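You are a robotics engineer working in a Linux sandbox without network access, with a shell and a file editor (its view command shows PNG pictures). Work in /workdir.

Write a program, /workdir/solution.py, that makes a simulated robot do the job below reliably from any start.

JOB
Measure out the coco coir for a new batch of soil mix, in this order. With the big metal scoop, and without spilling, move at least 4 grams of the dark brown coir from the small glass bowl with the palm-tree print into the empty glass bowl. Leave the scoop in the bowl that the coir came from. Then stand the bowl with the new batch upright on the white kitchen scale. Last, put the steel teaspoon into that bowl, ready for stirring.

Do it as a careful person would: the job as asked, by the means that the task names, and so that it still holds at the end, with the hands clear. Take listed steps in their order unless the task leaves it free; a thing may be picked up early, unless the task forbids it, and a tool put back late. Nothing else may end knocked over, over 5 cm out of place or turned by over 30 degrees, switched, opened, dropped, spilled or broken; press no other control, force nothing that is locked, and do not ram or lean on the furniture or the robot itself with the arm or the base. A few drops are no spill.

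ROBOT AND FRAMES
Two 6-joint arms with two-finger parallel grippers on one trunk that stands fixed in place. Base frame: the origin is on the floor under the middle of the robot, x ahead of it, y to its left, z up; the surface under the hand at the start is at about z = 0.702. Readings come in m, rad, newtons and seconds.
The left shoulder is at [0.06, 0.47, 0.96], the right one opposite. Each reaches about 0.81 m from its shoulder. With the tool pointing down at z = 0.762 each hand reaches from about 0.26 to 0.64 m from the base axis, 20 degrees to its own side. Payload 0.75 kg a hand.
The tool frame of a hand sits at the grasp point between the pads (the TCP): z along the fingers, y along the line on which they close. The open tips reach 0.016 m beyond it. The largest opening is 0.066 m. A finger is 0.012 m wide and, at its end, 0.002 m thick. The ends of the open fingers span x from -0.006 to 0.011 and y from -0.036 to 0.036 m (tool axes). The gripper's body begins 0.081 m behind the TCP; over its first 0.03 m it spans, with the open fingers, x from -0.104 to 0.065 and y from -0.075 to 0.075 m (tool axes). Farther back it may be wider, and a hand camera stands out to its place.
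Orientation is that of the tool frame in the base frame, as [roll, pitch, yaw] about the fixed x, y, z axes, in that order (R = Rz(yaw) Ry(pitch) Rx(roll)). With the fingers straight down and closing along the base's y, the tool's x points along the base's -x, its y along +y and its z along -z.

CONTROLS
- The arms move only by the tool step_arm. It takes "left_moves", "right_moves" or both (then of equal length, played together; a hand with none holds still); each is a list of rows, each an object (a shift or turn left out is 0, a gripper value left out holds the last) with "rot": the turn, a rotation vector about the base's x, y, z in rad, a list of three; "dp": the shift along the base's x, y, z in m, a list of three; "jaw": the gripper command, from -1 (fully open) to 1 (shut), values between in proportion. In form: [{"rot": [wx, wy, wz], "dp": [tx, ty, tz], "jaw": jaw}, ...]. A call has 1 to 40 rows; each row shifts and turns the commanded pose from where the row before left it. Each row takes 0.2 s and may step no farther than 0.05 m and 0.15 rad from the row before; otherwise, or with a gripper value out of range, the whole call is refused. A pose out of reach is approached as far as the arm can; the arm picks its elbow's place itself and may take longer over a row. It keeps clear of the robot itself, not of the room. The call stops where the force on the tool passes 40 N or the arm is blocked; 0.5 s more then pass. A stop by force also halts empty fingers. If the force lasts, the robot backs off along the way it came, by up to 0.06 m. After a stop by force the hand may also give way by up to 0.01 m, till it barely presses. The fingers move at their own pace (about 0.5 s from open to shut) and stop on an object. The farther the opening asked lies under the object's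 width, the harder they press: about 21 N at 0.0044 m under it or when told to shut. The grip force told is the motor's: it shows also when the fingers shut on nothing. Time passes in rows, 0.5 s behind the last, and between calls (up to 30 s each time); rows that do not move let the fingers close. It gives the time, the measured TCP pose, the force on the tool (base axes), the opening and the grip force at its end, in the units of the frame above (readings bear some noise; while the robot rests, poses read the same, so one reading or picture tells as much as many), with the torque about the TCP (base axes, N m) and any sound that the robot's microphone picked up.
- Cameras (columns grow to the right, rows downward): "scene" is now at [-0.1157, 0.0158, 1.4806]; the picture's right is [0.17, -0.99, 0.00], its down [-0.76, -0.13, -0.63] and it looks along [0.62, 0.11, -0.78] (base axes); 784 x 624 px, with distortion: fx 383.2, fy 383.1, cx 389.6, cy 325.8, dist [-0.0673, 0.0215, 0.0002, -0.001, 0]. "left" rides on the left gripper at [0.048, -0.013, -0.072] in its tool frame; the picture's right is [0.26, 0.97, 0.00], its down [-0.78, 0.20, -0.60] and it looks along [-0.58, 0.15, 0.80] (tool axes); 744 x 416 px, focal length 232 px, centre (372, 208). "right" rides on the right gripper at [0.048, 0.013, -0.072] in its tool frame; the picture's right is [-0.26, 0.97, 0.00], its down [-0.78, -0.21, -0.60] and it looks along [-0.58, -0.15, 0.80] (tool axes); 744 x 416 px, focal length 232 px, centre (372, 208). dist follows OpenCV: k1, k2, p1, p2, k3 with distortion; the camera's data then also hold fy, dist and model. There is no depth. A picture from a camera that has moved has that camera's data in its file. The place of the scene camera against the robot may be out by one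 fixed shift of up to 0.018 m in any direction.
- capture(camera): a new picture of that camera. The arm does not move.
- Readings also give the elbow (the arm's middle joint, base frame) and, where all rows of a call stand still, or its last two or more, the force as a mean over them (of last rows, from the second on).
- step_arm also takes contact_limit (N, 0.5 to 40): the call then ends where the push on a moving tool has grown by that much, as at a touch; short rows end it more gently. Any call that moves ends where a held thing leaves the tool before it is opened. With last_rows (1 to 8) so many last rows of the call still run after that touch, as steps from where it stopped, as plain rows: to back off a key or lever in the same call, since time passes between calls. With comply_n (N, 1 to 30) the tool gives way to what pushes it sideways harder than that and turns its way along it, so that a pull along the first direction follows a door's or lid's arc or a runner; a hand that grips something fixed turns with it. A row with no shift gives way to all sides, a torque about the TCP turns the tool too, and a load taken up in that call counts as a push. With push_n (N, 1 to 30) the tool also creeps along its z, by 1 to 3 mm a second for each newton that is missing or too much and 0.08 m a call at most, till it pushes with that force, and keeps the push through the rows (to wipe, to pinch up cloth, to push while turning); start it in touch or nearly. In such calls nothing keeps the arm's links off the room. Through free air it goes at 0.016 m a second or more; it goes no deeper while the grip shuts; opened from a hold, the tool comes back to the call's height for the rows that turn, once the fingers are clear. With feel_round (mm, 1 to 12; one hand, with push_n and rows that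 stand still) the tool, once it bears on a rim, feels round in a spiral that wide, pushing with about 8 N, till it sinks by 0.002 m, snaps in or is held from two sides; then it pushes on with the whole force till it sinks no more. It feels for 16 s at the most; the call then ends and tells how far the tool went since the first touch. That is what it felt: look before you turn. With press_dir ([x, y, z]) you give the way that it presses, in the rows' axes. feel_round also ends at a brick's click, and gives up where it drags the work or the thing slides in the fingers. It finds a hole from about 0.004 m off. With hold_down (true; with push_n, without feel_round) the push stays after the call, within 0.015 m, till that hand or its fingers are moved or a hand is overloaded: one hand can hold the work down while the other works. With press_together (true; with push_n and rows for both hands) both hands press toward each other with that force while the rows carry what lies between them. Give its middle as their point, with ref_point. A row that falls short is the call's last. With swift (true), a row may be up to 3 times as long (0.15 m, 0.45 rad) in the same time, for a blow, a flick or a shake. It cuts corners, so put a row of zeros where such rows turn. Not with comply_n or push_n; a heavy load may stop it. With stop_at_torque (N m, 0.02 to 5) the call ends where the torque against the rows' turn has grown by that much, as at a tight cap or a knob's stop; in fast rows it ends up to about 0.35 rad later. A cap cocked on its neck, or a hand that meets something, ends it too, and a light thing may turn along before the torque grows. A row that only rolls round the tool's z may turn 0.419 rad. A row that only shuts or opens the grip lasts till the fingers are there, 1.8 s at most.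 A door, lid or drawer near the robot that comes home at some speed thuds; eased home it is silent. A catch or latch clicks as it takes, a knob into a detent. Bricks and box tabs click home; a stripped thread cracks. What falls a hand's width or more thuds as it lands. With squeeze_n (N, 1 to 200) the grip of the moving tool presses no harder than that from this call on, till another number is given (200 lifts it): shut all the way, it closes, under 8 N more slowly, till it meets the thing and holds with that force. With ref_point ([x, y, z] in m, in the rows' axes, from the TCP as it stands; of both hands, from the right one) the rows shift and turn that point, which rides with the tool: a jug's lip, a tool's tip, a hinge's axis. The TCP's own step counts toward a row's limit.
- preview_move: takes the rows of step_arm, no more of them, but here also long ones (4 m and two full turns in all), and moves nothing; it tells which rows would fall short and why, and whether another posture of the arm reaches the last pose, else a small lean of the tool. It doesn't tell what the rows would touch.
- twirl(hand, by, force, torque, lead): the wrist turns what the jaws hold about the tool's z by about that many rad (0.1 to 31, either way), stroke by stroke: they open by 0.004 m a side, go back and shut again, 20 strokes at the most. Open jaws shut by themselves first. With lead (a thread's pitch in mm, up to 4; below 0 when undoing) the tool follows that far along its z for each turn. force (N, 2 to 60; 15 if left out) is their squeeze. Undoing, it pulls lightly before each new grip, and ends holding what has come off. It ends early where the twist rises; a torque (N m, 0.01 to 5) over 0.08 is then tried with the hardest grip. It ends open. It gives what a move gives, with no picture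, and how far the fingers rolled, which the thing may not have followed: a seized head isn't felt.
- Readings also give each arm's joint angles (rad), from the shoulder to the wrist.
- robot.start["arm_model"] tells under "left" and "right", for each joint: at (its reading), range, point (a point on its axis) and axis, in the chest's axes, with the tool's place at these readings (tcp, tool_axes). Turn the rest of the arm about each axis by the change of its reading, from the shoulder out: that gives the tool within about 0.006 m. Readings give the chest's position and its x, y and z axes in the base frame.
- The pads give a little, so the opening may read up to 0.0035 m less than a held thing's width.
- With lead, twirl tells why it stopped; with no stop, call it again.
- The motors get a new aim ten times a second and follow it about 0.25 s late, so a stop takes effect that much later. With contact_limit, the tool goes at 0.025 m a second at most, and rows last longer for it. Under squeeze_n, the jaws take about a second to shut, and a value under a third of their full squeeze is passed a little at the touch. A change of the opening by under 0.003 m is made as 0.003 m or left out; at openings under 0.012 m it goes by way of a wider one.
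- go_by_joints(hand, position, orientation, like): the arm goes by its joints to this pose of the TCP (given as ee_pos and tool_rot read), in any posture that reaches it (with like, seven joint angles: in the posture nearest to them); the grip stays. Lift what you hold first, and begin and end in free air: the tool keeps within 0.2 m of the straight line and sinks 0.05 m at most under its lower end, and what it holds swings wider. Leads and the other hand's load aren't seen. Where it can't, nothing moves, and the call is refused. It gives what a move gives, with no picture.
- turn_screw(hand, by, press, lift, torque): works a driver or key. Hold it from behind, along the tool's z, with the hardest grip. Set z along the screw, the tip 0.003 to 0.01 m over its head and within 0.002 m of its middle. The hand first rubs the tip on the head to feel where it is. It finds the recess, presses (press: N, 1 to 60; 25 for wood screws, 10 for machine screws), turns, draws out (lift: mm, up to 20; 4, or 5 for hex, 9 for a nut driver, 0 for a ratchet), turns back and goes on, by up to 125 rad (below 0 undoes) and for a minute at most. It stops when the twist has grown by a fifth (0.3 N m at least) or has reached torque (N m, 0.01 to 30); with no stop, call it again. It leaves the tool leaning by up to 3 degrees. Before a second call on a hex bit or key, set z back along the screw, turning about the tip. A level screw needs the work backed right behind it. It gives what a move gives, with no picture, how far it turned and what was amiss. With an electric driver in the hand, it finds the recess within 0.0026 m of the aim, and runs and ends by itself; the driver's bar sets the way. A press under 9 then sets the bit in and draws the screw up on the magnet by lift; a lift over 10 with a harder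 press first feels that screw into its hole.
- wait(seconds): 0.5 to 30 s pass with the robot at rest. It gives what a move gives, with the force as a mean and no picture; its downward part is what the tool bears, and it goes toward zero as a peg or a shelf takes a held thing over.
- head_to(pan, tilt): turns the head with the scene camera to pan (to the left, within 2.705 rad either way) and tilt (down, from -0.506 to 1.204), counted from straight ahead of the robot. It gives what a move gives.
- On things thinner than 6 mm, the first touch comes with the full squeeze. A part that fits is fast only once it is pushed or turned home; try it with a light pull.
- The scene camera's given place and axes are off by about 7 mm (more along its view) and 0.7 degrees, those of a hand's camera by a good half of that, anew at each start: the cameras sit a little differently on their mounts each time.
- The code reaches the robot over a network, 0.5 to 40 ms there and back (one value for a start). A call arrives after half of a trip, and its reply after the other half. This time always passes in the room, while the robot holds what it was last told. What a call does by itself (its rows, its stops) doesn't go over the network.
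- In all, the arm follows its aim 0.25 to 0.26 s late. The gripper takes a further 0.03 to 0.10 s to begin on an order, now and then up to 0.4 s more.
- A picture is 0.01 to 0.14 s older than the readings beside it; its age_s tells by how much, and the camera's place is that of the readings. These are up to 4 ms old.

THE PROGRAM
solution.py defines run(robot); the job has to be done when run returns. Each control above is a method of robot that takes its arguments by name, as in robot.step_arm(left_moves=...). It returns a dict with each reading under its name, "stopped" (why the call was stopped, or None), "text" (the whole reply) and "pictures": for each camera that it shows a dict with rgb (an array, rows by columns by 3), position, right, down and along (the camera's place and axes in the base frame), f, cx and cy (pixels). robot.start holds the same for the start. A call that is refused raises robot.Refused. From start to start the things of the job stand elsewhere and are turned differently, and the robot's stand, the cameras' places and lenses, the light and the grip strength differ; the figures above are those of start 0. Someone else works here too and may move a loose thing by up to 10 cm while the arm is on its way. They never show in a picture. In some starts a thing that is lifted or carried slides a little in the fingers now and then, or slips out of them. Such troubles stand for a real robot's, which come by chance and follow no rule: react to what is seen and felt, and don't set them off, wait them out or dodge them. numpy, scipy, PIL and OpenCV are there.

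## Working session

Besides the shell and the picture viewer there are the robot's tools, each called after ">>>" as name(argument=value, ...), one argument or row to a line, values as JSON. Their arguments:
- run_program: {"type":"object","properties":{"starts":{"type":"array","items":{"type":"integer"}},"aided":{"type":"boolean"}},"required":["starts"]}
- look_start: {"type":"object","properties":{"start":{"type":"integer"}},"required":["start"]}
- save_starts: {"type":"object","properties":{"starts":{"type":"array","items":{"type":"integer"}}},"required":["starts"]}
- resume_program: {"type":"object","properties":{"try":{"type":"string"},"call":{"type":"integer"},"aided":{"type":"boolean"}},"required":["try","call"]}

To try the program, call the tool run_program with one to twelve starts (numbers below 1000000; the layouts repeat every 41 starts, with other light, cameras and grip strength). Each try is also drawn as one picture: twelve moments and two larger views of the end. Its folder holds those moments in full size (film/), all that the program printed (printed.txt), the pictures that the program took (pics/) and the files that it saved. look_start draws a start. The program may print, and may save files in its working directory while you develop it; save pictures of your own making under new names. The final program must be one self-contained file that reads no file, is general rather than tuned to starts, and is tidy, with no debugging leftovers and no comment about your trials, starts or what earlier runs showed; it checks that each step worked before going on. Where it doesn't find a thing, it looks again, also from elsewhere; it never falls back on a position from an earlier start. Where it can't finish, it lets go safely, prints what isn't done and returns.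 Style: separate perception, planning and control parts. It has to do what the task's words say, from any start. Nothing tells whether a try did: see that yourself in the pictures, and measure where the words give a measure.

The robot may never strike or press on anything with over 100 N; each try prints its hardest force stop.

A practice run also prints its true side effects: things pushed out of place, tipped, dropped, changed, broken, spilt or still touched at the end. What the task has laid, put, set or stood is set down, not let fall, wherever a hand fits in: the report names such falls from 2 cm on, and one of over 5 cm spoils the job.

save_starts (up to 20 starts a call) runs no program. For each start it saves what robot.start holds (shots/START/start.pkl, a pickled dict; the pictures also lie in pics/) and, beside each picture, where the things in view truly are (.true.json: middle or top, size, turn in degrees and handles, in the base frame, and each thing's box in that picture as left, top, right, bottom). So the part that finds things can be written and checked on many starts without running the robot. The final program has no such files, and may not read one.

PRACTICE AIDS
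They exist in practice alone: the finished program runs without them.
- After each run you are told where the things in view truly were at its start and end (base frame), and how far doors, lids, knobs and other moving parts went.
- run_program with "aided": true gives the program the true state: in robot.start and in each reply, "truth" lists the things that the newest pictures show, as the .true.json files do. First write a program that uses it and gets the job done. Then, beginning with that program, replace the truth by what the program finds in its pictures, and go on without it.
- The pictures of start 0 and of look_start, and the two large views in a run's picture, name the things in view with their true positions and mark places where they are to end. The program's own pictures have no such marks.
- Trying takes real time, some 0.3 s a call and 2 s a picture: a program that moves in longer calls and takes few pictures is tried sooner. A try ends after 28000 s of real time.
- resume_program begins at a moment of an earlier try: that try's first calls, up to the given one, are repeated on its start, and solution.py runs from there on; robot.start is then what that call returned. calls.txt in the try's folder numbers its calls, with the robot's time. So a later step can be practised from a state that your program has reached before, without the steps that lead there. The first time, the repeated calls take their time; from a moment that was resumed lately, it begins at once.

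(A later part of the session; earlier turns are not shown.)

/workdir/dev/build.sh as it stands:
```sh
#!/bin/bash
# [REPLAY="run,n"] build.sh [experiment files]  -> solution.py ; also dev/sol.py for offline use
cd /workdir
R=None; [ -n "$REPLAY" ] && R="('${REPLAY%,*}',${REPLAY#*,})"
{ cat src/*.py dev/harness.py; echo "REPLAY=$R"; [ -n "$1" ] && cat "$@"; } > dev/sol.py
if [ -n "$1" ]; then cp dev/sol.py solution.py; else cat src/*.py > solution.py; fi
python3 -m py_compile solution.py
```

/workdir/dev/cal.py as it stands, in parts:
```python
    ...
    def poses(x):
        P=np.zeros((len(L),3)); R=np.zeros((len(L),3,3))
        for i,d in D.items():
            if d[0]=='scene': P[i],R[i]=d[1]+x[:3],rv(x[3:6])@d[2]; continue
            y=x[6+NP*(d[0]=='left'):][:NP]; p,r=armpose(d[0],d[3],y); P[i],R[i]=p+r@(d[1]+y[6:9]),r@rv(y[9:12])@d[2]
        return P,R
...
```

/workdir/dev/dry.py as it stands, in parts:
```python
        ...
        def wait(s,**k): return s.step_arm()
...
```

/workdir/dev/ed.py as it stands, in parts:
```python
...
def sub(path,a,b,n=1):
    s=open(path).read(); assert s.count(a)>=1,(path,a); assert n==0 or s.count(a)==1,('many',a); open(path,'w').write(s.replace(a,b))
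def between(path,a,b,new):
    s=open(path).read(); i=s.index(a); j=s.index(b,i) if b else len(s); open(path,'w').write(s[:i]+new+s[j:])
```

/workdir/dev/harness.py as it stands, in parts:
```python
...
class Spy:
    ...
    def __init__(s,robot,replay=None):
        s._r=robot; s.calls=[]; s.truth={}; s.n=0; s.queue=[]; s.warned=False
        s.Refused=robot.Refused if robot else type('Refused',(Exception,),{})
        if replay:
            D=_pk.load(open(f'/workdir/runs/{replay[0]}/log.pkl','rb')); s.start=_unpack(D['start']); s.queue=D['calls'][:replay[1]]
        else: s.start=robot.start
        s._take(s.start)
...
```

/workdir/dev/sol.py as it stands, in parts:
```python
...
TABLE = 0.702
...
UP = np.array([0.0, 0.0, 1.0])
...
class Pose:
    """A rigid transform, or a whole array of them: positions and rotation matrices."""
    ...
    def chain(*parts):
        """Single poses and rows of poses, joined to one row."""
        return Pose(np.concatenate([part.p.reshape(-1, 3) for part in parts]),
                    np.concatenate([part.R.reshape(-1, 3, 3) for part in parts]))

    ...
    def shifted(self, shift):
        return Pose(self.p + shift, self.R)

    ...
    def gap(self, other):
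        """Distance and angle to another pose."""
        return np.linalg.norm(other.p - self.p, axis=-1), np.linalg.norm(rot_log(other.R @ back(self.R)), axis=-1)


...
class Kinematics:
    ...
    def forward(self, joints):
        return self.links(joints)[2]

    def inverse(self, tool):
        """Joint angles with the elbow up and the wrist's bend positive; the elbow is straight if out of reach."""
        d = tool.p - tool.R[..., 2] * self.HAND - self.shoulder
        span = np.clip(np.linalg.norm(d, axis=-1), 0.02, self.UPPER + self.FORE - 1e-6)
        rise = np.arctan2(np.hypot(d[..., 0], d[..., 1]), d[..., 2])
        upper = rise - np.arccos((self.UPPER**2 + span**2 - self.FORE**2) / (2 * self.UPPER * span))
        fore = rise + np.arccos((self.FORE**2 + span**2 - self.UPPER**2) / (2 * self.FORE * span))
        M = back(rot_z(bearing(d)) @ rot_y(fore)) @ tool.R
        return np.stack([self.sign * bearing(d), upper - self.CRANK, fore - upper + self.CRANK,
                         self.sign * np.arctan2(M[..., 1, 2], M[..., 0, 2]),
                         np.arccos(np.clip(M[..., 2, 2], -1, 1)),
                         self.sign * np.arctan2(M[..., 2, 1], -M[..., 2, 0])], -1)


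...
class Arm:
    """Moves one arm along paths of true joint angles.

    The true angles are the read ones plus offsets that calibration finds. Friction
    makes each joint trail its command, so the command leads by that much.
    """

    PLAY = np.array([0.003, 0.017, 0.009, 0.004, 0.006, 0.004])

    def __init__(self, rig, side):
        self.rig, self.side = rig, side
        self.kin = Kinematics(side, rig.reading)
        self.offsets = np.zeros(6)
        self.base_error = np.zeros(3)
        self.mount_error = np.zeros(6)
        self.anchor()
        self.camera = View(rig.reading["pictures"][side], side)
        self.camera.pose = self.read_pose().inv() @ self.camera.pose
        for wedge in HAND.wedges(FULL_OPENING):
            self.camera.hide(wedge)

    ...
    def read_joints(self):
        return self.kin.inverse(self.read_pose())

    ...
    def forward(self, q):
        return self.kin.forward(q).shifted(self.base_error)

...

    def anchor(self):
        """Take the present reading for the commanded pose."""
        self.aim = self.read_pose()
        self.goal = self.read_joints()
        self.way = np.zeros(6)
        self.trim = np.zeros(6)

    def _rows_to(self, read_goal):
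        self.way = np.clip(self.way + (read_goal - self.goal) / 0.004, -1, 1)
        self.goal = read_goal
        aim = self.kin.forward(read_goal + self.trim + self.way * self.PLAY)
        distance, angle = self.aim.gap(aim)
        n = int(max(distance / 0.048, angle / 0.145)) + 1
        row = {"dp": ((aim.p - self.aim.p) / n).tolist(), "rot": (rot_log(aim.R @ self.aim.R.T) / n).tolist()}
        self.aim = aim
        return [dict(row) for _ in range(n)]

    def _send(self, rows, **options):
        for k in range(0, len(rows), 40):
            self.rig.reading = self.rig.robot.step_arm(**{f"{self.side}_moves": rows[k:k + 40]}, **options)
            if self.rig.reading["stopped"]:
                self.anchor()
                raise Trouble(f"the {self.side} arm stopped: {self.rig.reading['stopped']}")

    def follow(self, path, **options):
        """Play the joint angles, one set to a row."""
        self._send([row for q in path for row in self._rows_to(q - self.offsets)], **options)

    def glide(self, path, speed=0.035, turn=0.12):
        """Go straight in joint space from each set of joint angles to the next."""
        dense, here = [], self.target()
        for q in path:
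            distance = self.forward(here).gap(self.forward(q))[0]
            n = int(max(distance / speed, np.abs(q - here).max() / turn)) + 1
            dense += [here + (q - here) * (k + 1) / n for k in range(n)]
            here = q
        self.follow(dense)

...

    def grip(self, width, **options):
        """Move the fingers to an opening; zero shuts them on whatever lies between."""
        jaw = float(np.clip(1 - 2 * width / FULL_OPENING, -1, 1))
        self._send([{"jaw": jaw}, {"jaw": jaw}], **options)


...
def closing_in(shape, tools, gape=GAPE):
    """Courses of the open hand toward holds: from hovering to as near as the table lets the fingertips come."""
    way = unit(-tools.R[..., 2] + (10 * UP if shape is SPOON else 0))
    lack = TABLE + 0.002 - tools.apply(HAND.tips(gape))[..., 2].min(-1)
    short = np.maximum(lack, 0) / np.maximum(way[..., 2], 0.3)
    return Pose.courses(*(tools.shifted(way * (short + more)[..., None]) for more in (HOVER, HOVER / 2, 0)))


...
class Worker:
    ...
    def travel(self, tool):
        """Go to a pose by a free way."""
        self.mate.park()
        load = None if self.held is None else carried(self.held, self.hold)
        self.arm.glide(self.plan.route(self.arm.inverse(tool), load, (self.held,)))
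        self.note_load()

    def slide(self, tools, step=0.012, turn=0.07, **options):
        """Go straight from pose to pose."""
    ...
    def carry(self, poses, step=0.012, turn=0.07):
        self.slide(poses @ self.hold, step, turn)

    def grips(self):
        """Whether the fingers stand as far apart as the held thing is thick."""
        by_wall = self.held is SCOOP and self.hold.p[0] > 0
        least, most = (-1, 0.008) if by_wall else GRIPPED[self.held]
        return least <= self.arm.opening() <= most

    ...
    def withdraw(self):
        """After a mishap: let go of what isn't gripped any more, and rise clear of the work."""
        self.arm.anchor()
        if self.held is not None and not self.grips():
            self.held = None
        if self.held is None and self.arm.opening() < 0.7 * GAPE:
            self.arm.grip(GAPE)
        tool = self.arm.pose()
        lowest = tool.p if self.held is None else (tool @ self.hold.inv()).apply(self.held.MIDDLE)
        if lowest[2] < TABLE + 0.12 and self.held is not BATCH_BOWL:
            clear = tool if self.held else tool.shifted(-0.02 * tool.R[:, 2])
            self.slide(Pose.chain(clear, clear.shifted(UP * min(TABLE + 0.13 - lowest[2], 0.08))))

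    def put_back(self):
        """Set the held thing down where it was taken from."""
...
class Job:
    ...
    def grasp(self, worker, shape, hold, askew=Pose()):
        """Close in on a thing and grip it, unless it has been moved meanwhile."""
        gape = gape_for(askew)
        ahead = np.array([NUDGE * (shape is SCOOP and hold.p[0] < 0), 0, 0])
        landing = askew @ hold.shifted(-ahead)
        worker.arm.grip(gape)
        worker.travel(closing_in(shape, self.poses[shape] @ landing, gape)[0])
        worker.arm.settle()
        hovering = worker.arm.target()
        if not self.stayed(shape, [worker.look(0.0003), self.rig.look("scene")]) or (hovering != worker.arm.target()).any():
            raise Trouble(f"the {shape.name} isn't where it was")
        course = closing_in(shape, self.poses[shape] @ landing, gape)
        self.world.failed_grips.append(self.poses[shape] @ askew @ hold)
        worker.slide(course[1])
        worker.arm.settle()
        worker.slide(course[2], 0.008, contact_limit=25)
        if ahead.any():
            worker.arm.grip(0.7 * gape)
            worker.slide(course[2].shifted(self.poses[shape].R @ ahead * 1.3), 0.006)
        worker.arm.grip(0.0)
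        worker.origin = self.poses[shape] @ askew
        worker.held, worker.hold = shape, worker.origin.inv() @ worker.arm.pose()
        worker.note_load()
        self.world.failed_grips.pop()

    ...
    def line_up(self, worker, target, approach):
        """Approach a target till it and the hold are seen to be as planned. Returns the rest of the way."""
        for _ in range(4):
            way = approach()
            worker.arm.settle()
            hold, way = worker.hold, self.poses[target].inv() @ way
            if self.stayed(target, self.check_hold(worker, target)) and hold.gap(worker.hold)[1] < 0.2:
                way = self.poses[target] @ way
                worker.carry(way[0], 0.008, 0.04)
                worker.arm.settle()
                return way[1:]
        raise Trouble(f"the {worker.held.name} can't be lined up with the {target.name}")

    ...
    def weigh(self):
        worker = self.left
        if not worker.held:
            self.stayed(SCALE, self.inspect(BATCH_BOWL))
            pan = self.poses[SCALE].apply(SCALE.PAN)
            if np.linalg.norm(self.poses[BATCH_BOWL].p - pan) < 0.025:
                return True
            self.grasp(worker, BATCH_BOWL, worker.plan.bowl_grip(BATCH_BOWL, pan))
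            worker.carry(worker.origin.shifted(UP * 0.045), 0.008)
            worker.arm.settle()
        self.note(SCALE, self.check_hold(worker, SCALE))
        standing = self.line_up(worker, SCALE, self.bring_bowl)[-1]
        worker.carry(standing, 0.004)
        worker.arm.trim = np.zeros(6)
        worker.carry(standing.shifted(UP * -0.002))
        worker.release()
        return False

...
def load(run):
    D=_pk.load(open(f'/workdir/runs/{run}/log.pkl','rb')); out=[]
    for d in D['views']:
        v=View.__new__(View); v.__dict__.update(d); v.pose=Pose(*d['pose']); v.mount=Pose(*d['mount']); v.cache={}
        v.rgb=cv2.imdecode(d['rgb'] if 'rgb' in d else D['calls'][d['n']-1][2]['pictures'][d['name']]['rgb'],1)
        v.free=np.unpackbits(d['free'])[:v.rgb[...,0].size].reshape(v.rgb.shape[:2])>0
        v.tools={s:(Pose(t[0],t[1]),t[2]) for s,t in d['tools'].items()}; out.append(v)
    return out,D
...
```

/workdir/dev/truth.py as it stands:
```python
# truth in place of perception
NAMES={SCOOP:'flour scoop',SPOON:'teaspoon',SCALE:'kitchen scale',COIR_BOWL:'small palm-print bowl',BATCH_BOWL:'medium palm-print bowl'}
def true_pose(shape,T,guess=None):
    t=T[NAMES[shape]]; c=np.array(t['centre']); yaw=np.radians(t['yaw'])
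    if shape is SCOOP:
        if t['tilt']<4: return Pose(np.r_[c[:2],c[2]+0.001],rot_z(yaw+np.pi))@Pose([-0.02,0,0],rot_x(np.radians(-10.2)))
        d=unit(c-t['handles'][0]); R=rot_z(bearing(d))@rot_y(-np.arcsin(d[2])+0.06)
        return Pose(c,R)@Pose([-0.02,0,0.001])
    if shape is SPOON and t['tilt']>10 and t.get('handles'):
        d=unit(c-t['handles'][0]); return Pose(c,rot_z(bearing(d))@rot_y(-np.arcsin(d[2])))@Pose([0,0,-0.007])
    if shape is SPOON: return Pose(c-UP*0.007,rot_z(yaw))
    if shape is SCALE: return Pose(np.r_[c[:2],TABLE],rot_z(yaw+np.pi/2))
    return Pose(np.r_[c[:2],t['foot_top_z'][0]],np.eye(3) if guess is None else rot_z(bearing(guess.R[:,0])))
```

```bash
cd /workdir/dev; cat ed.py; cat > e1.py <<'E'
from ed import *
between(C,'    The true angles are the read ones','    def __init__(self, rig, side):','''    The true angles are the read ones plus offsets that calibration finds. The joints sag under
    the arm's weight and trail by their friction, so the command leads by that much.
    """

    PLAY = np.array([0.0022, 0.017, 0.0065, 0.002, 0.003, 0.0016])

''')
sub(C,'''        self.mount_error = np.zeros(6)
        self.anchor()
''','''        self.mount_error = np.zeros(6)
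        self.way = np.zeros(6)
        self.anchor()
''')
between(C,'    def anchor(self):','        distance, angle = self.aim.gap(aim)','''    def command(self, q):
        """The pose to ask for so that the joints come to rest at these readings."""
        return self.kin.forward(q - self.kin.sag(q) + self.way * self.PLAY)

    def anchor(self):
        """Reckon from the present reading what pose the arm was last told."""
        self.goal = self.read_joints()
        self.aim = self.command(self.goal)

    def _rows_to(self, read_goal):
        self.way = np.clip(self.way + (read_goal - self.goal) / 0.004, -1, 1)
        self.goal = read_goal
        aim = self.command(read_goal)
''')
sub(C,'''            if self.rig.reading["stopped"]:
                self.anchor()
''','''            if self.rig.reading["stopped"]:
                self.way = np.zeros(6)
                self.anchor()
''')
between(C,'        self.follow(dense)','    def grip(','''        self.follow(dense + [here])
        self.anchor()

    def settle(self):
        """Come to rest in free air, so that the next move makes up for what the last one missed."""
        self.rig.reading = self.rig.robot.wait(seconds=0.5)
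        self.anchor()

''')
sub(G,'''    def inverse(self, tool):
        """Joint angles with the elbow up''','''    def sag(self, q):
        """How far the joints give under the arm's own weight."""
        level, steep = np.sin(q[1] + q[2]), np.cos(q[1] + q[2])
        return np.array([0.0, 0.0156 * np.sin(q[1] + self.CRANK) + 0.0114 * level, 0.0054 * level,
                         -0.0087 * level * np.sin(q[3]) * np.sin(q[4]),
                         0.0042 * (steep * np.sin(q[4]) + level * np.cos(q[3]) * np.cos(q[4])), 0.0])

    def inverse(self, tool):
        """Joint angles with the elbow up''')
sub(J,'''        self.arm.anchor()
        if self.held is not None and not self.grips():''','''        if self.held is not None and not self.grips():''')
sub(J,'''            self.slide(Pose.chain(clear, clear.shifted(UP * min(TABLE + 0.13 - lowest[2], 0.08))))
''','''            self.slide(Pose.chain(clear, clear.shifted(UP * min(TABLE + 0.13 - lowest[2], 0.08))))
            self.arm.settle()
''')
sub(J,'''        worker.carry(standing, 0.004)
        worker.arm.trim = np.zeros(6)
        worker.carry(standing.shifted(UP * -0.002))
''','''        worker.carry(standing.shifted(UP * -0.008), 0.004)
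''')
sub(J,'''        worker.travel(closing_in(shape, self.poses[shape] @ landing, gape)[0])
        worker.arm.settle()
''','''        worker.travel(closing_in(shape, self.poses[shape] @ landing, gape)[0])
''')
sub(J,'''            way = approach()
            worker.arm.settle()
''','''            way = approach()
''')
E
python3 e1.py; cat harness.py; cat x1.py; cat d1.py; cat rp.py
```

```text
import re
G,S,C,K,P_,L,J=['/workdir/src/'+f for f in ('10_geometry.py','15_shapes.py','20_control.py','30_calibration.py','40_perception.py','50_planning.py','60_job.py')]
def sub(path,a,b,n=1):
    s=open(path).read(); assert s.count(a)>=1,(path,a); assert n==0 or s.count(a)==1,('many',a); open(path,'w').write(s.replace(a,b))
def between(path,a,b,new):
    s=open(path).read(); i=s.index(a); j=s.index(b,i) if b else len(s); open(path,'w').write(s[:i]+new+s[j:])

# ---------------- dev harness ----------------
import pickle as _pk, time as _time, os as _os, sys as _sys, traceback as _tb
np.set_printoptions(suppress=True,precision=3,linewidth=200)
_F=open('out.txt','w') if __name__!='sol' else _sys.stdout
def P(*a): print(*a,file=_F,flush=True)
class EndOfLog(BaseException): pass
def _pack(r):
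    r=dict(r)
    if r.get('pictures'): r['pictures']={k:dict(p,rgb=cv2.imencode('.png',p['rgb'],[16,1])[1]) for k,p in r['pictures'].items()}
    return r
def _unpack(r):
    r=dict(r)
    if r.get('pictures'): r['pictures']={k:dict(p,rgb=cv2.imdecode(p['rgb'],1)) for k,p in r['pictures'].items()}
    return r
def _flat(x):
    if isinstance(x,dict): return [v for k in sorted(x) for v in _flat(x[k])]
    if isinstance(x,(list,tuple,np.ndarray)): return [v for e in x for v in _flat(e)]
    return [float(x)] if isinstance(x,(int,float)) else [hash(x)%7]
class Spy:
    """Logs calls; with replay=(run,n) answers the first n calls from that run's log."""
    def __init__(s,robot,replay=None):
        s._r=robot; s.calls=[]; s.truth={}; s.n=0; s.queue=[]; s.warned=False
        s.Refused=robot.Refused if robot else type('Refused',(Exception,),{})
        if replay:
            D=_pk.load(open(f'/workdir/runs/{replay[0]}/log.pkl','rb')); s.start=_unpack(D['start']); s.queue=D['calls'][:replay[1]]
        else: s.start=robot.start
        s._take(s.start)
    def _take(s,r):
        for t in r.get('truth') or []: s.truth[t['name']]=t
    def __getattr__(s,name):
        def g(**kw):
            if s.queue:
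                n0,kw0,p=s.queue.pop(0)
                if n0!=name: raise EndOfLog(f'diverged at {s.n+1}: {n0} vs {name}')
                a,b=_flat(kw0),_flat(kw)
                if not s.warned and (len(a)!=len(b) or np.abs(np.array(a)-b).max()>2e-4): P('replay: other arguments at call',s.n+1); s.warned=True
                r=_unpack(p)
            elif s._r is None: raise EndOfLog('end of log')
            else:
                r=getattr(s._r,name)(**kw); p=_pack(r)
            s._take(r); s.n+=1; s.calls.append((name,kw,p))
            if r.get('stopped'): P('STOPPED',s.n,r['stopped'])
            return r
        return g
VIEWS=[]
_look=Rig.look
def _spy_look(self,name,*a,**k):
    v=_look(self,name,*a,**k); v.n=self.robot.n; v.free0=v.free.astype(bool); v.truth=dict(self.robot.truth); v.tools={s:(a.pose(),a.opening()) for s,a in self.arms.items()}; VIEWS.append(v); return v
Rig.look=_spy_look
def dump(robot,fits=()):
    def pack(v):
        d={k:x for k,x in v.__dict__.items() if k not in('cache','pose','mount','tools','rgb')}
        d['pose']=(v.pose.p,v.pose.R); d['mount']=(v.mount.p,v.mount.R); d['tools']={s:(t.p,t.R,o) for s,(t,o) in v.tools.items()}
        d['free']=np.packbits(v.free0>0.5); d.pop('free0'); return d
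    _pk.dump(dict(views=[pack(v) for v in VIEWS],calls=robot.calls,fits=fits,start=_pack(robot.start)),open('log.pkl','wb'))
def load(run):
    D=_pk.load(open(f'/workdir/runs/{run}/log.pkl','rb')); out=[]
    for d in D['views']:
        v=View.__new__(View); v.__dict__.update(d); v.pose=Pose(*d['pose']); v.mount=Pose(*d['mount']); v.cache={}
        v.rgb=cv2.imdecode(d['rgb'] if 'rgb' in d else D['calls'][d['n']-1][2]['pictures'][d['name']]['rgb'],1)
        v.free=np.unpackbits(d['free'])[:v.rgb[...,0].size].reshape(v.rgb.shape[:2])>0
        v.tools={s:(Pose(t[0],t[1]),t[2]) for s,t in d['tools'].items()}; out.append(v)
    return out,D
def _ml(self):
    w=self.right
    stroke=self.line_up(w,COIR_BOWL,partial(self.poise,w.plan.strokes))
    B=self.poses[COIR_BOWL]; T=self.rig.robot.truth; off=B.p-np.r_[T[NAMES[COIR_BOWL]]['centre'][:2],TABLE]; Rh=rot_z(bearing(stroke[0].R[:,0]))
    for k in range(stroke.shape[0]):
        w.carry(stroke[k],0.005 if k>4 else 0.01,0.04 if k>4 else 0.07)
        t=T[NAMES[SCOOP]]; b=T[NAMES[COIR_BOWL]]; c=np.array(t['centre'])+off; d=unit(np.array(t['centre'])-t['handles'][0])
        now=self.poses[SCOOP]; pit=lambda R:np.degrees(-np.arcsin(R[2,0]))
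        P(k,'plan pitch',round(pit(stroke[k].R)),'tip',np.round((stroke[k].apply(SCOOP.TIP)-B.p)@Rh*1000),'| read-plan tip',np.round((now.apply(SCOOP.TIP)-stroke[k].apply(SCOOP.TIP))@Rh*1000),'pitch',round(pit(now.R)-pit(stroke[k].R),1),
          '| true-read mid',np.round((c-now.apply(SCOOP.MIDDLE))@Rh*1000),'pitch',round(np.degrees(-np.arcsin(d[2]))-pit(now.R),1),'| bowl',np.round((np.array(b['centre'])+off-B.p)@Rh*1000),b['tilt'],'F',np.round(w.arm.read('contact_force')@Rh))
    raise EndOfLog
Job.move_load=_ml
_run1=run
def run(robot):
    try: _run1(robot)
    except EndOfLog: pass
from rp import *
for run,n in (('018_start6',109),('018_start5',141),('018_start2',119),('018_start3',197)):
    job=replay(run,n); w=job.right; pl=w.plan; here=job.poses[SCOOP]; print(run,'hold',sol._fmt(w.hold),'here',sol._fmt(here),'q',w.arm.joints(),'room',w.arm.room(w.arm.joints()), 'low',w.arm.kin.low,w.arm.kin.high)
    print(' tight',pl.tightness(w.arm.joints(),0.018,carried(SCOOP,w.hold),(SCOOP,pl.other)))
    for f in (pl.strokes,pl.pours,pl.beddings):
        ways,c=f(w.hold); fc=pl.ferry(here[None],ways[:,0],w.hold)[0]; print(' ',f.__name__,np.degrees(bearing(ways[:,0].R[...,0])).round(),c,fc)
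    sol.VIEWS.clear()
import sys; sys.path.insert(0,'/workdir/dev')
from sol import *; import sol
def replay(run,n,quiet=True):
    if quiet: sol.P=lambda *a:None
    spy=Spy(None,(run,n)); job=Job(spy)
    try: job.work()
    except EndOfLog as e: print(e)
    return job
```

```bash
cd /workdir; dev/build.sh dev/truth.py dev/trace.py dev/x1.py; grep -n "held\|TROUBLE\|grams" runs/018_start[2356]/out.txt | cut -c1-220 | awk -F: '{c[$1]++; if(c[$1]<7) print}'
```

```text
runs/018_start2/out.txt:17:   held scoop open 0.0153 F [ 5.  5. -8.] hold [-16   1  -3] ypr[  -5  -12 -162] ([0.436, -0.127, 0.826], 12)
runs/018_start2/out.txt:21:   held scoop open 0.0151 F [ 2. 11. -6.] hold [-15   1  -3] ypr[  -6  -21 -161] ([0.32, 0.043, 0.827], 11)
runs/018_start2/out.txt:23:   TROUBLE 115 the scoop can't be brought there
runs/018_start2/out.txt:25:[115 v30 t228] grams_in_batch
runs/018_start2/out.txt:27:   grams 1.47895
runs/018_start2/out.txt:29:   TROUBLE 119 the scoop can't be brought there
runs/018_start3/out.txt:15:   TROUBLE 69 the scoop isn't where it was
runs/018_start3/out.txt:27:   held scoop open 0.0154 F [ 8. 10. -6.] hold [-16   0   0] ypr[  -2   -3 -165] ([0.476, -0.05, 0.824], 14)
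runs/018_start3/out.txt:31:   held scoop open 0.015 F [ 1.  1. -4.] hold [-16   0  -1] ypr[  -5  -15 -163] ([0.343, 0.078, 0.829], 11)
runs/018_start3/out.txt:35:   held scoop open 0.015 F [-2. -4.  3.] hold [-16   0  -4] ypr[  -7  -17 -162] ([0.345, 0.015, 0.831], 15)
runs/018_start3/out.txt:38:[149 v39 t274] grams_in_batch
runs/018_start3/out.txt:40:   grams 6.6869
runs/018_start5/out.txt:27:   held scoop open 0.0167 F [-2. -4.  1.] hold [-16  -2   0] ypr[  -3  -25 -174] ([0.406, -0.107, 0.815], 22)
runs/018_start5/out.txt:31:   held scoop open 0.0167 F [-4. -7.  1.] hold [-16  -2  -1] ypr[  -3  -26 -174] ([0.403, -0.106, 0.822], 14)
runs/018_start5/out.txt:33:   TROUBLE 140 the scoop can't be brought there
runs/018_start5/out.txt:36:   TROUBLE 141 the scoop can't be brought there
runs/018_start5/out.txt:39:   TROUBLE 141 the scoop can't be brought there
runs/018_start5/out.txt:42:   TROUBLE 141 the scoop can't be brought there
runs/018_start6/out.txt:18:   held scoop open 0.014 F [ 4.  4. -7.] hold [-17   0  -6] ypr[  -2   -3 -162] ([0.41, -0.064, 0.831], 13)
runs/018_start6/out.txt:24:   held scoop open 0.0139 F [ 5.  7. -8.] hold [-15   1  -6] ypr[  -6  -14 -164] ([0.294, 0.008, 0.825], 14)
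runs/018_start6/out.txt:26:   TROUBLE 109 the scoop can't be brought there
runs/018_start6/out.txt:29:   TROUBLE 109 the scoop can't be brought there
runs/018_start6/out.txt:32:   TROUBLE 109 the scoop can't be brought there
runs/018_start6/out.txt:35:   TROUBLE 109 the scoop can't be brought there
```

>>> run_program(
  starts=[6,2],
  aided=true,
)

```text
start 6: the program ran to its end; ended at 186 s after 104 calls; force stops 0; side effects: spilled 10 ml or g; scoop is still touched; something was spilt; picture: runs/020_start6/film.png
truly, at the start (base frame, m): flour scoop middle [0.319, -0.161, 0.723], turned 96.0 degrees; small palm-print bowl middle [0.46, -0.12, 0.738], turned -90.0 degrees; medium palm-print bowl middle [0.37, 0.05, 0.742], turned -90.0 degrees; kitchen scale pan top [0.338, 0.24, 0.72], turned -90.0 degrees; teaspoon middle [0.531, 0.095, 0.709], turned -58.0 degrees; kitchen scale middle [0.32, 0.24, 0.711], turned -90.0 degrees; small flamingo bowl middle [0.61, 0.295, 0.738], turned -35.0 degrees; small nursery pot middle [0.495, -0.32, 0.744], turned -90.0 degrees; plain glass tumbler middle [0.515, 0.425, 0.745], turned -20.0 degrees; potted climbing plant middle [0.69, -0.27, 0.815], turned -90.0 degrees
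truly, at the end (base frame, m): flour scoop middle [0.401, -0.061, 0.814], turned 136.0 degrees; small palm-print bowl middle [0.46, -0.12, 0.738], turned -90.0 degrees; medium palm-print bowl middle [0.37, 0.05, 0.742], turned -90.0 degrees; kitchen scale pan top [0.338, 0.24, 0.72], turned -90.0 degrees; teaspoon middle [0.531, 0.095, 0.709], turned -58.0 degrees; kitchen scale tare button middle [0.234, 0.185, 0.721], slid to -0.0 (shut 0.0, open 0.002); kitchen scale middle [0.32, 0.24, 0.711], turned -90.0 degrees; small nursery pot middle [0.495, -0.32, 0.744], turned -90.0 degrees; potted climbing plant middle [0.69, -0.27, 0.815], turned -90.0 degrees; plain glass tumbler middle [0.515, 0.425, 0.745], turned -20.0 degrees; small flamingo bowl middle [0.61, 0.295, 0.738], turned -35.0 degrees; big palm-print bowl middle [0.8, -0.006, 0.758], turned -90.0 degrees
truly, parts that move: kitchen scale tare button slides from 0 (shut) to 2 (open) mm: -0 at the start, -0 to -0 on the way, -0 at the end

start 2: the program ran to its end; ended at 196 s after 105 calls; force stops 0; side effects: spilled 8 ml or g; scoop is still touched; something was spilt; picture: runs/020_start2/film.png
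truly, at the start (base frame, m): flour scoop middle [0.274, -0.307, 0.723], turned -84.0 degrees; small palm-print bowl middle [0.477, -0.197, 0.738], turned 114.0 degrees; medium palm-print bowl middle [0.391, -0.001, 0.742], turned 178.0 degrees; kitchen scale pan top [0.388, 0.19, 0.72], turned -90.0 degrees; teaspoon middle [0.53, 0.1, 0.709], turned -90.0 degrees; kitchen scale tare button middle [0.284, 0.135, 0.721], slid to -0.0 (shut 0.0, open 0.002); kitchen scale middle [0.37, 0.19, 0.711], turned -90.0 degrees; small nursery pot middle [0.545, -0.37, 0.744], turned -90.0 degrees; small flamingo bowl middle [0.66, 0.245, 0.738], turned -35.0 degrees; potted climbing plant middle [0.74, -0.32, 0.815], turned -90.0 degrees
truly, at the end (base frame, m): flour scoop middle [0.437, -0.123, 0.816], turned 121.0 degrees; small palm-print bowl middle [0.477, -0.197, 0.738], turned 114.0 degrees; medium palm-print bowl middle [0.391, -0.001, 0.742], turned 178.0 degrees; kitchen scale pan top [0.388, 0.19, 0.72], turned -90.0 degrees; teaspoon middle [0.53, 0.1, 0.709], turned -90.0 degrees; kitchen scale tare button middle [0.284, 0.135, 0.721], slid to -0.0 (shut 0.0, open 0.002); kitchen scale middle [0.37, 0.19, 0.711], turned -90.0 degrees; small nursery pot middle [0.545, -0.37, 0.744], turned -90.0 degrees; potted climbing plant middle [0.74, -0.32, 0.815], turned -90.0 degrees; small flamingo bowl middle [0.66, 0.245, 0.738], turned -35.0 degrees; plain glass tumbler middle [0.565, 0.375, 0.745], turned -20.0 degrees; big palm-print bowl middle [0.85, -0.056, 0.758], turned -90.0 degrees
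truly, parts that move: kitchen scale tare button slides from 0 (shut) to 2 (open) mm: -0 at the start, -0 to -0 on the way, -0 at the end
```

```bash
cd /workdir; for r in 020_start6 020_start2; do sed -n '8,$p' runs/$r/out.txt | cut -c1-200; done
```

```text
[54 v17 t89] inspect scoop
   #5 locate scoop v17-19 [ 313 -142  726] ypr[-85  -2 -10] ev 0.58/370 other 0.25/355 moved [0 2 1] 2deg 0.6s
[61 v20 t121] take scoop
[61 v20 t121] grasp scoop
   #6 locate scoop v20-21 [ 314 -142  726] ypr[-86  -2  -9] ev 0.56/138 other 0.23/120 moved [0 0 0] 1deg 0.4s
   MOVED 71 flour scoop [0.319, -0.161, 0.723] 96.0 -> [0.319, -0.165, 0.723] 97.0 tilt 0
   -> right open 0.0144 planned [-12   0   0] ypr[   0    0 -165] err [ 2.954 -1.246 -3.558]
[74 v22 t143] check_hold coir bowl
   #7 in_hand scoop v22-25 [390 -55 822] ypr[-42  -7  -4] ev 0.54/220 other - moved [ 6 -5  2] 5deg 0.2s
   held scoop open 0.0142 F [-4. -6.  2.] hold [-17   0  -6] ypr[  -3   -3 -162] ([0.407, -0.063, 0.82], 12)
   #8 locate coir bowl v22-25 [ 458 -124  701] ypr[0 0 0] ev 0.52/129 other 0.07/122 moved [-1  1  0] 0deg 0.2s
0 plan pitch 9 tip [ 17.  -0. 105.] | read-plan tip [ 0. -1. -4.] pitch -0.2 | true-read mid [-1.  2. -6.] pitch 2.7 | bowl [ 0.  0. 36.] 0 F [-4. 21. -6.]
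1 plan pitch 27 tip [ 3. -0. 88.] | read-plan tip [ 1. -2. -5.] pitch -0.1 | true-read mid [-3.  1. -5.] pitch 2.1 | bowl [ 0.  0. 36.] 0 F [-1. 14. -8.]
2 plan pitch 46 tip [-12.  -0.  73.] | read-plan tip [0. 1. 1.] pitch -0.1 | true-read mid [-4.  1. -4.] pitch 2.5 | bowl [ 0.  0. 36.] 0 F [ -3. -13.   1.]
3 plan pitch 65 tip [-28.  -0.  62.] | read-plan tip [ 0. -1.  2.] pitch -0.1 | true-read mid [-5.  2. -2.] pitch 2.6 | bowl [ 0.  0. 36.] 0 F [ -5. -16.   2.]
4 plan pitch 65 tip [-28.  -0.  37.] | read-plan tip [1. 1. 4.] pitch -0.1 | true-read mid [-5.  2. -2.] pitch 2.0 | bowl [ 0.  0. 36.] 0 F [2. 3. 4.]
5 plan pitch 65 tip [-28.  -0.  12.] | read-plan tip [-0. -0.  4.] pitch 0.3 | true-read mid [-4.  2. -3.] pitch 1.5 | bowl [ 0.  0. 36.] 0 F [-1. -6.  6.]
6 plan pitch 58 tip [-16.  -0.  10.] | read-plan tip [-3. -2. -1.] pitch 0.6 | true-read mid [-4.  2. -3.] pitch 2.1 | bowl [ 0.  0. 36.] 0 F [ 2. 13. -8.]
7 plan pitch 50 tip [-1. -0.  8.] | read-plan tip [-3.  1. -1.] pitch 0.5 | true-read mid [-4.  2. -3.] pitch 1.7 | bowl [ 0.  0. 36.] 0 F [ 3. 16. -8.]
8 plan pitch 43 tip [14. -0. 11.] | read-plan tip [-3. -1. -3.] pitch 0.7 | true-read mid [-3.  1. -4.] pitch 1.5 | bowl [ 0.  0. 36.] 0 F [ 3. 18. -8.]
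9 plan pitch 37 tip [28. -0. 12.] | read-plan tip [-2. -0. -2.] pitch 0.4 | true-read mid [-4.  2. -4.] pitch 2.5 | bowl [ 0.  0. 36.] 0 F [ 2. 18. -7.]
10 plan pitch 32 tip [38. -0. 18.] | read-plan tip [-2.  0. -2.] pitch 0.4 | true-read mid [-4.  2. -4.] pitch 2.1 | bowl [ 0.  0. 36.] 0 F [ 1. 15. -8.]
11 plan pitch 27 tip [46. -0. 25.] | read-plan tip [-2. -1. -2.] pitch 0.4 | true-read mid [-3.  2. -4.] pitch 1.8 | bowl [ 0.  0. 36.] 0 F [ 1. 18. -8.]
12 plan pitch 21 tip [51. -0. 37.] | read-plan tip [-1. -1. -2.] pitch 0.4 | true-read mid [-2.  2. -5.] pitch 2.0 | bowl [ 0.  0. 36.] 0 F [ 0. 13. -6.]
13 plan pitch 14 tip [52. -0. 53.] | read-plan tip [ 2. -1. -3.] pitch 0.2 | true-read mid [-2.  2. -5.] pitch 1.7 | bowl [ 0.  0. 36.] 0 F [-0.  6. -8.]
14 plan pitch 6 tip [50. -0. 70.] | read-plan tip [1. 1. 1.] pitch 0.3 | true-read mid [-1.  1. -5.] pitch 1.7 | bowl [ 0.  0. 36.] 0 F [  4. -16.   2.]
15 plan pitch -3 tip [45. -0. 88.] | read-plan tip [1. 1. 1.] pitch 0.4 | true-read mid [-1.  2. -6.] pitch 2.7 | bowl [ 0.  0. 36.] 0 F [  4. -18.   2.]
16 plan pitch -12 tip [ 37.  -0. 106.] | read-plan tip [-0.  0.  2.] pitch 0.5 | true-read mid [ 0.  2. -6.] pitch 2.6 | bowl [ 0.  0. 36.] 0 F [  6. -17.   3.]
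17 plan pitch -10 tip [ 28.  -0. 124.] | read-plan tip [ 1. -2. -5.] pitch -0.2 | true-read mid [ 0.  2. -6.] pitch 3.2 | bowl [ 0.  0. 36.] 0 F [  0.   0. -11.]
[54 v17 t89] inspect scoop
   #5 locate scoop v17-19 [ 271 -330  728] ypr[ 96  -1 -10] ev 0.57/350 other 0.23/336 moved [ 1 -2  1] 2deg 0.6s
[61 v20 t120] take scoop
[61 v20 t120] grasp scoop
   #6 locate scoop v20-21 [ 271 -329  726] ypr[95  2 -8] ev 0.59/142 other 0.28/111 moved [ 0  1 -2] 3deg 0.5s
   -> right open 0.016 planned [-15   0   0] ypr[  -3  -10 -165] err [3.208 0.484 0.191]
[75 v22 t152] check_hold coir bowl
   #7 in_hand scoop v22-25 [ 419 -109  824] ypr[-59  -4  -4] ev 0.50/241 other - moved [ 3 -3  1] 8deg 0.3s
   held scoop open 0.0158 F [-3. -4.  1.] hold [-16   1  -4] ypr[  -5  -16 -161] ([0.437, -0.125, 0.82], 9)
   #8 locate coir bowl v22-25 [ 470 -196  702] ypr[0 0 0] ev 0.41/121 other 0.11/158 moved [-1  3  0] 0deg 0.1s
0 plan pitch 9 tip [ 17.  -0. 105.] | read-plan tip [ 2. -1. -4.] pitch -0.4 | true-read mid [-3.  1. -4.] pitch 3.1 | bowl [ 0.  0. 36.] 0 F [-8. 14. -7.]
1 plan pitch 27 tip [ 3. -0. 88.] | read-plan tip [ 2. -1. -5.] pitch -0.5 | true-read mid [-4.  1. -4.] pitch 2.4 | bowl [ 0.  0. 36.] 0 F [-5. 18. -5.]
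2 plan pitch 46 tip [-12.  -0.  73.] | read-plan tip [ 3. -2. -4.] pitch -0.4 | true-read mid [-5.  2. -3.] pitch 2.2 | bowl [ 0.  0. 36.] 0 F [-2. 15. -6.]
3 plan pitch 65 tip [-28.  -0.  62.] | read-plan tip [ 2.  0. -2.] pitch -0.5 | true-read mid [-5.  2. -2.] pitch 2.6 | bowl [ 0.  0. 36.] 0 F [-1.  1.  4.]
4 plan pitch 65 tip [-28.  -0.  37.] | read-plan tip [ 1. -1. -0.] pitch 0.1 | true-read mid [-5.  2. -1.] pitch 2.3 | bowl [ 0.  0. 36.] 0 F [0. 3. 4.]
5 plan pitch 65 tip [-28.  -0.  12.] | read-plan tip [ 1. -1.  1.] pitch 0.0 | true-read mid [-5.  1. -3.] pitch 2.0 | bowl [ 0.  0. 36.] 0 F [ 1. -2.  5.]
6 plan pitch 58 tip [-16.  -0.  10.] | read-plan tip [-1. -2. -1.] pitch 0.1 | true-read mid [-5.  1. -3.] pitch 2.7 | bowl [ 0.  0. 36.] 0 F [ 0.  9. -7.]
7 plan pitch 50 tip [-1. -0.  8.] | read-plan tip [-1. -1. -1.] pitch 0.0 | true-read mid [-4.  2. -3.] pitch 2.2 | bowl [ 0.  0. 36.] 0 F [-0. 10. -6.]
8 plan pitch 43 tip [14. -0. 11.] | read-plan tip [-1.  1.  1.] pitch 0.2 | true-read mid [-5.  1. -3.] pitch 2.8 | bowl [ 0.  0. 36.] 0 F [ 0. -2. -6.]
9 plan pitch 37 tip [28. -0. 12.] | read-plan tip [-3.  0.  1.] pitch 0.3 | true-read mid [-4.  2. -3.] pitch 2.5 | bowl [ 0.  0. 36.] 0 F [  1. -12.   4.]
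10 plan pitch 32 tip [38. -0. 18.] | read-plan tip [-2. -0. -1.] pitch 0.2 | true-read mid [-4.  3. -4.] pitch 2.2 | bowl [ 0.  0. 36.] 0 F [  2. -10.   4.]
11 plan pitch 27 tip [46. -0. 25.] | read-plan tip [-1. -1. -2.] pitch 0.4 | true-read mid [-3.  2. -4.] pitch 2.6 | bowl [ 0.  0. 36.] 0 F [  2. -13.   4.]
12 plan pitch 21 tip [51. -0. 37.] | read-plan tip [ 0. -0. -1.] pitch 0.2 | true-read mid [-3.  2. -4.] pitch 3.0 | bowl [ 0.  0. 36.] 0 F [  4. -15.   1.]
13 plan pitch 14 tip [52. -0. 53.] | read-plan tip [ 1.  0. -1.] pitch -0.0 | true-read mid [-3.  3. -4.] pitch 2.8 | bowl [ 0.  0. 36.] 0 F [  5. -13.   2.]
14 plan pitch 6 tip [50. -0. 70.] | read-plan tip [ 1.  0. -2.] pitch 0.1 | true-read mid [-2.  2. -4.] pitch 2.6 | bowl [ 0.  0. 36.] 0 F [  8. -13.   2.]
15 plan pitch -3 tip [45. -0. 88.] | read-plan tip [ 1.  1. -2.] pitch 0.2 | true-read mid [-2.  2. -4.] pitch 2.8 | bowl [ 0.  0. 36.] 0 F [  8. -14.   2.]
16 plan pitch -12 tip [ 37.  -0. 106.] | read-plan tip [1. 1. 3.] pitch 0.2 | true-read mid [-1.  2. -4.] pitch 3.0 | bowl [ 0.  0. 36.] 0 F [  8. -14.   4.]
17 plan pitch -10 tip [ 28.  -0. 124.] | read-plan tip [ 2.  1. -3.] pitch -0.4 | true-read mid [-1.  1. -5.] pitch 4.2 | bowl [ 0.  0. 36.] 0 F [-1.  4. -9.]
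```

```bash
cd /workdir/dev; cat t1.py; cat dry.py; python3 - <<'E'
import pickle,numpy as np
st=pickle.load(open('/workdir/runs/018_start0/log.pkl','rb'))['start']; print(st['arm_model']['right']['range'])
E
```

```text
from lay import *
import time
for i in (map(int,sys.argv[1:]) if sys.argv[1:] else range(41)):
    rig,w,T=layout(i); park(rig); R,L=planners(rig,w); t0=time.time(); msg=f"{i:2d} {w.poses[SCOOP].p[:2]}{np.degrees(bearing(w.poses[SCOOP].R[:,0])):4.0f}"
    if 'teaspoon' in T: w.poses[SPOON]=flat(T['teaspoon'])
    def pick(pl,shape,use):
        global msg
        for n in range(3):
            side,hold,sk,way=plan_pick(pl,shape,use); msg+=' '+side[0]
            msg+=(' W' if shape is SCOOP and hold.p[0]>0 else ' |')+angles(hold).replace('lean','').replace('roll','').replace('flip','')+(f" sk{np.degrees(bearing(sk.R[:,0])):3.0f} x{hold.apply([0,0,0.012])[0]:.3f}" if shape is SPOON else '')
            if way is None: return hold
            msg+=f" -> {way[-1].p[:2]}{np.degrees(bearing(way[-1].R[:,0])):4.0f} h{way[1].p[2]-way[0].p[2]:.2f}"; w.poses[shape]=way[-1]
    try:
        hold=pick([R],SCOOP,Planner.scoop_use)
        st,c=R.strokes(hold); st=st[c.argmin()]; msg+=f" c{c.min():.1f} st{np.degrees(bearing(st[0].R[:,0])):4.0f}"
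        ways,c=R.beddings(hold); w.poses[SCOOP]=ways[c.argmin(),-1]; msg+=f" bed {c.min():.1f}"
        goal=w.poses[SCALE].apply(SCALE.PAN); h=L.bowl_grip(BATCH_BOWL,goal); ways,c=L.bowl_ways(BATCH_BOWL,w.poses[BATCH_BOWL],h,goal); k=c.argmin()
        w.poses[BATCH_BOWL]=ways[k,-1]
        msg+=f" || spoon {w.poses[SPOON].p[:2]}"; pick([R,L],SPOON,Planner.spoon_use)
    except Trouble as e: msg+=' TROUBLE '+str(e)
    print(msg,f'{time.time()-t0:.0f}s')
# dry run with a perfect fake arm, to catch crashes before using the simulator
from lay import *
import sol
for i in map(int,sys.argv[1:]):
    rig,w,T=layout(i)
    class R(FakeRobot):
        Refused=type('Refused',(Exception,),{})
        def __init__(s,i):
            super().__init__(i); s.start['truth']=list(T.values()); s.r=dict(s.start)
        def step_arm(s,**k):
            for side in SIDES:
                for row in k.get(side+'_moves',[]):
                    s.r[side+'_ee_pos']=np.array(s.r[side+'_ee_pos'])+row.get('dp',0); s.r['clock']+=0.2
                    s.r[side+'_tool_rot']=(Rotation.from_rotvec(row.get('rot',[0,0,0]))*Rotation.from_euler('xyz',s.r[side+'_tool_rot'])).as_euler('xyz')
                    if 'jaw' in row: s.r[side+'_opening']=max(0.01,(1-row['jaw'])*0.033)
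            s.r['stopped']=None; return dict(s.r,pictures={})
        def wait(s,**k): return s.step_arm()
        head_to=wait
        def capture(s,camera): return s.start
    sol.calibrate=lambda *a:None; sol.locate=lambda shape,poses,*a:poses[shape]; sol.dump=lambda *r:None
    sol.find=lambda shape,*a:true_pose(shape,T); sol.in_hand=lambda s,g,*a:g; sol.coir_grams=lambda *a:9; C0=sol.Clutter.__init__; sol.Clutter.__init__=lambda s,p,v,C0=C0:C0(s,p,[])
    sol.Worker.grips=lambda s:True; sol.run(R(i)); print('ok')
[[-3.05433, 3.05433], [-1.81514, 1.22173], [0.0, 0.0], [0.03491, 3.10669], [-3.05433, 3.05433], [-1.8326, 2.19911], [-3.05433, 3.05433]]
```

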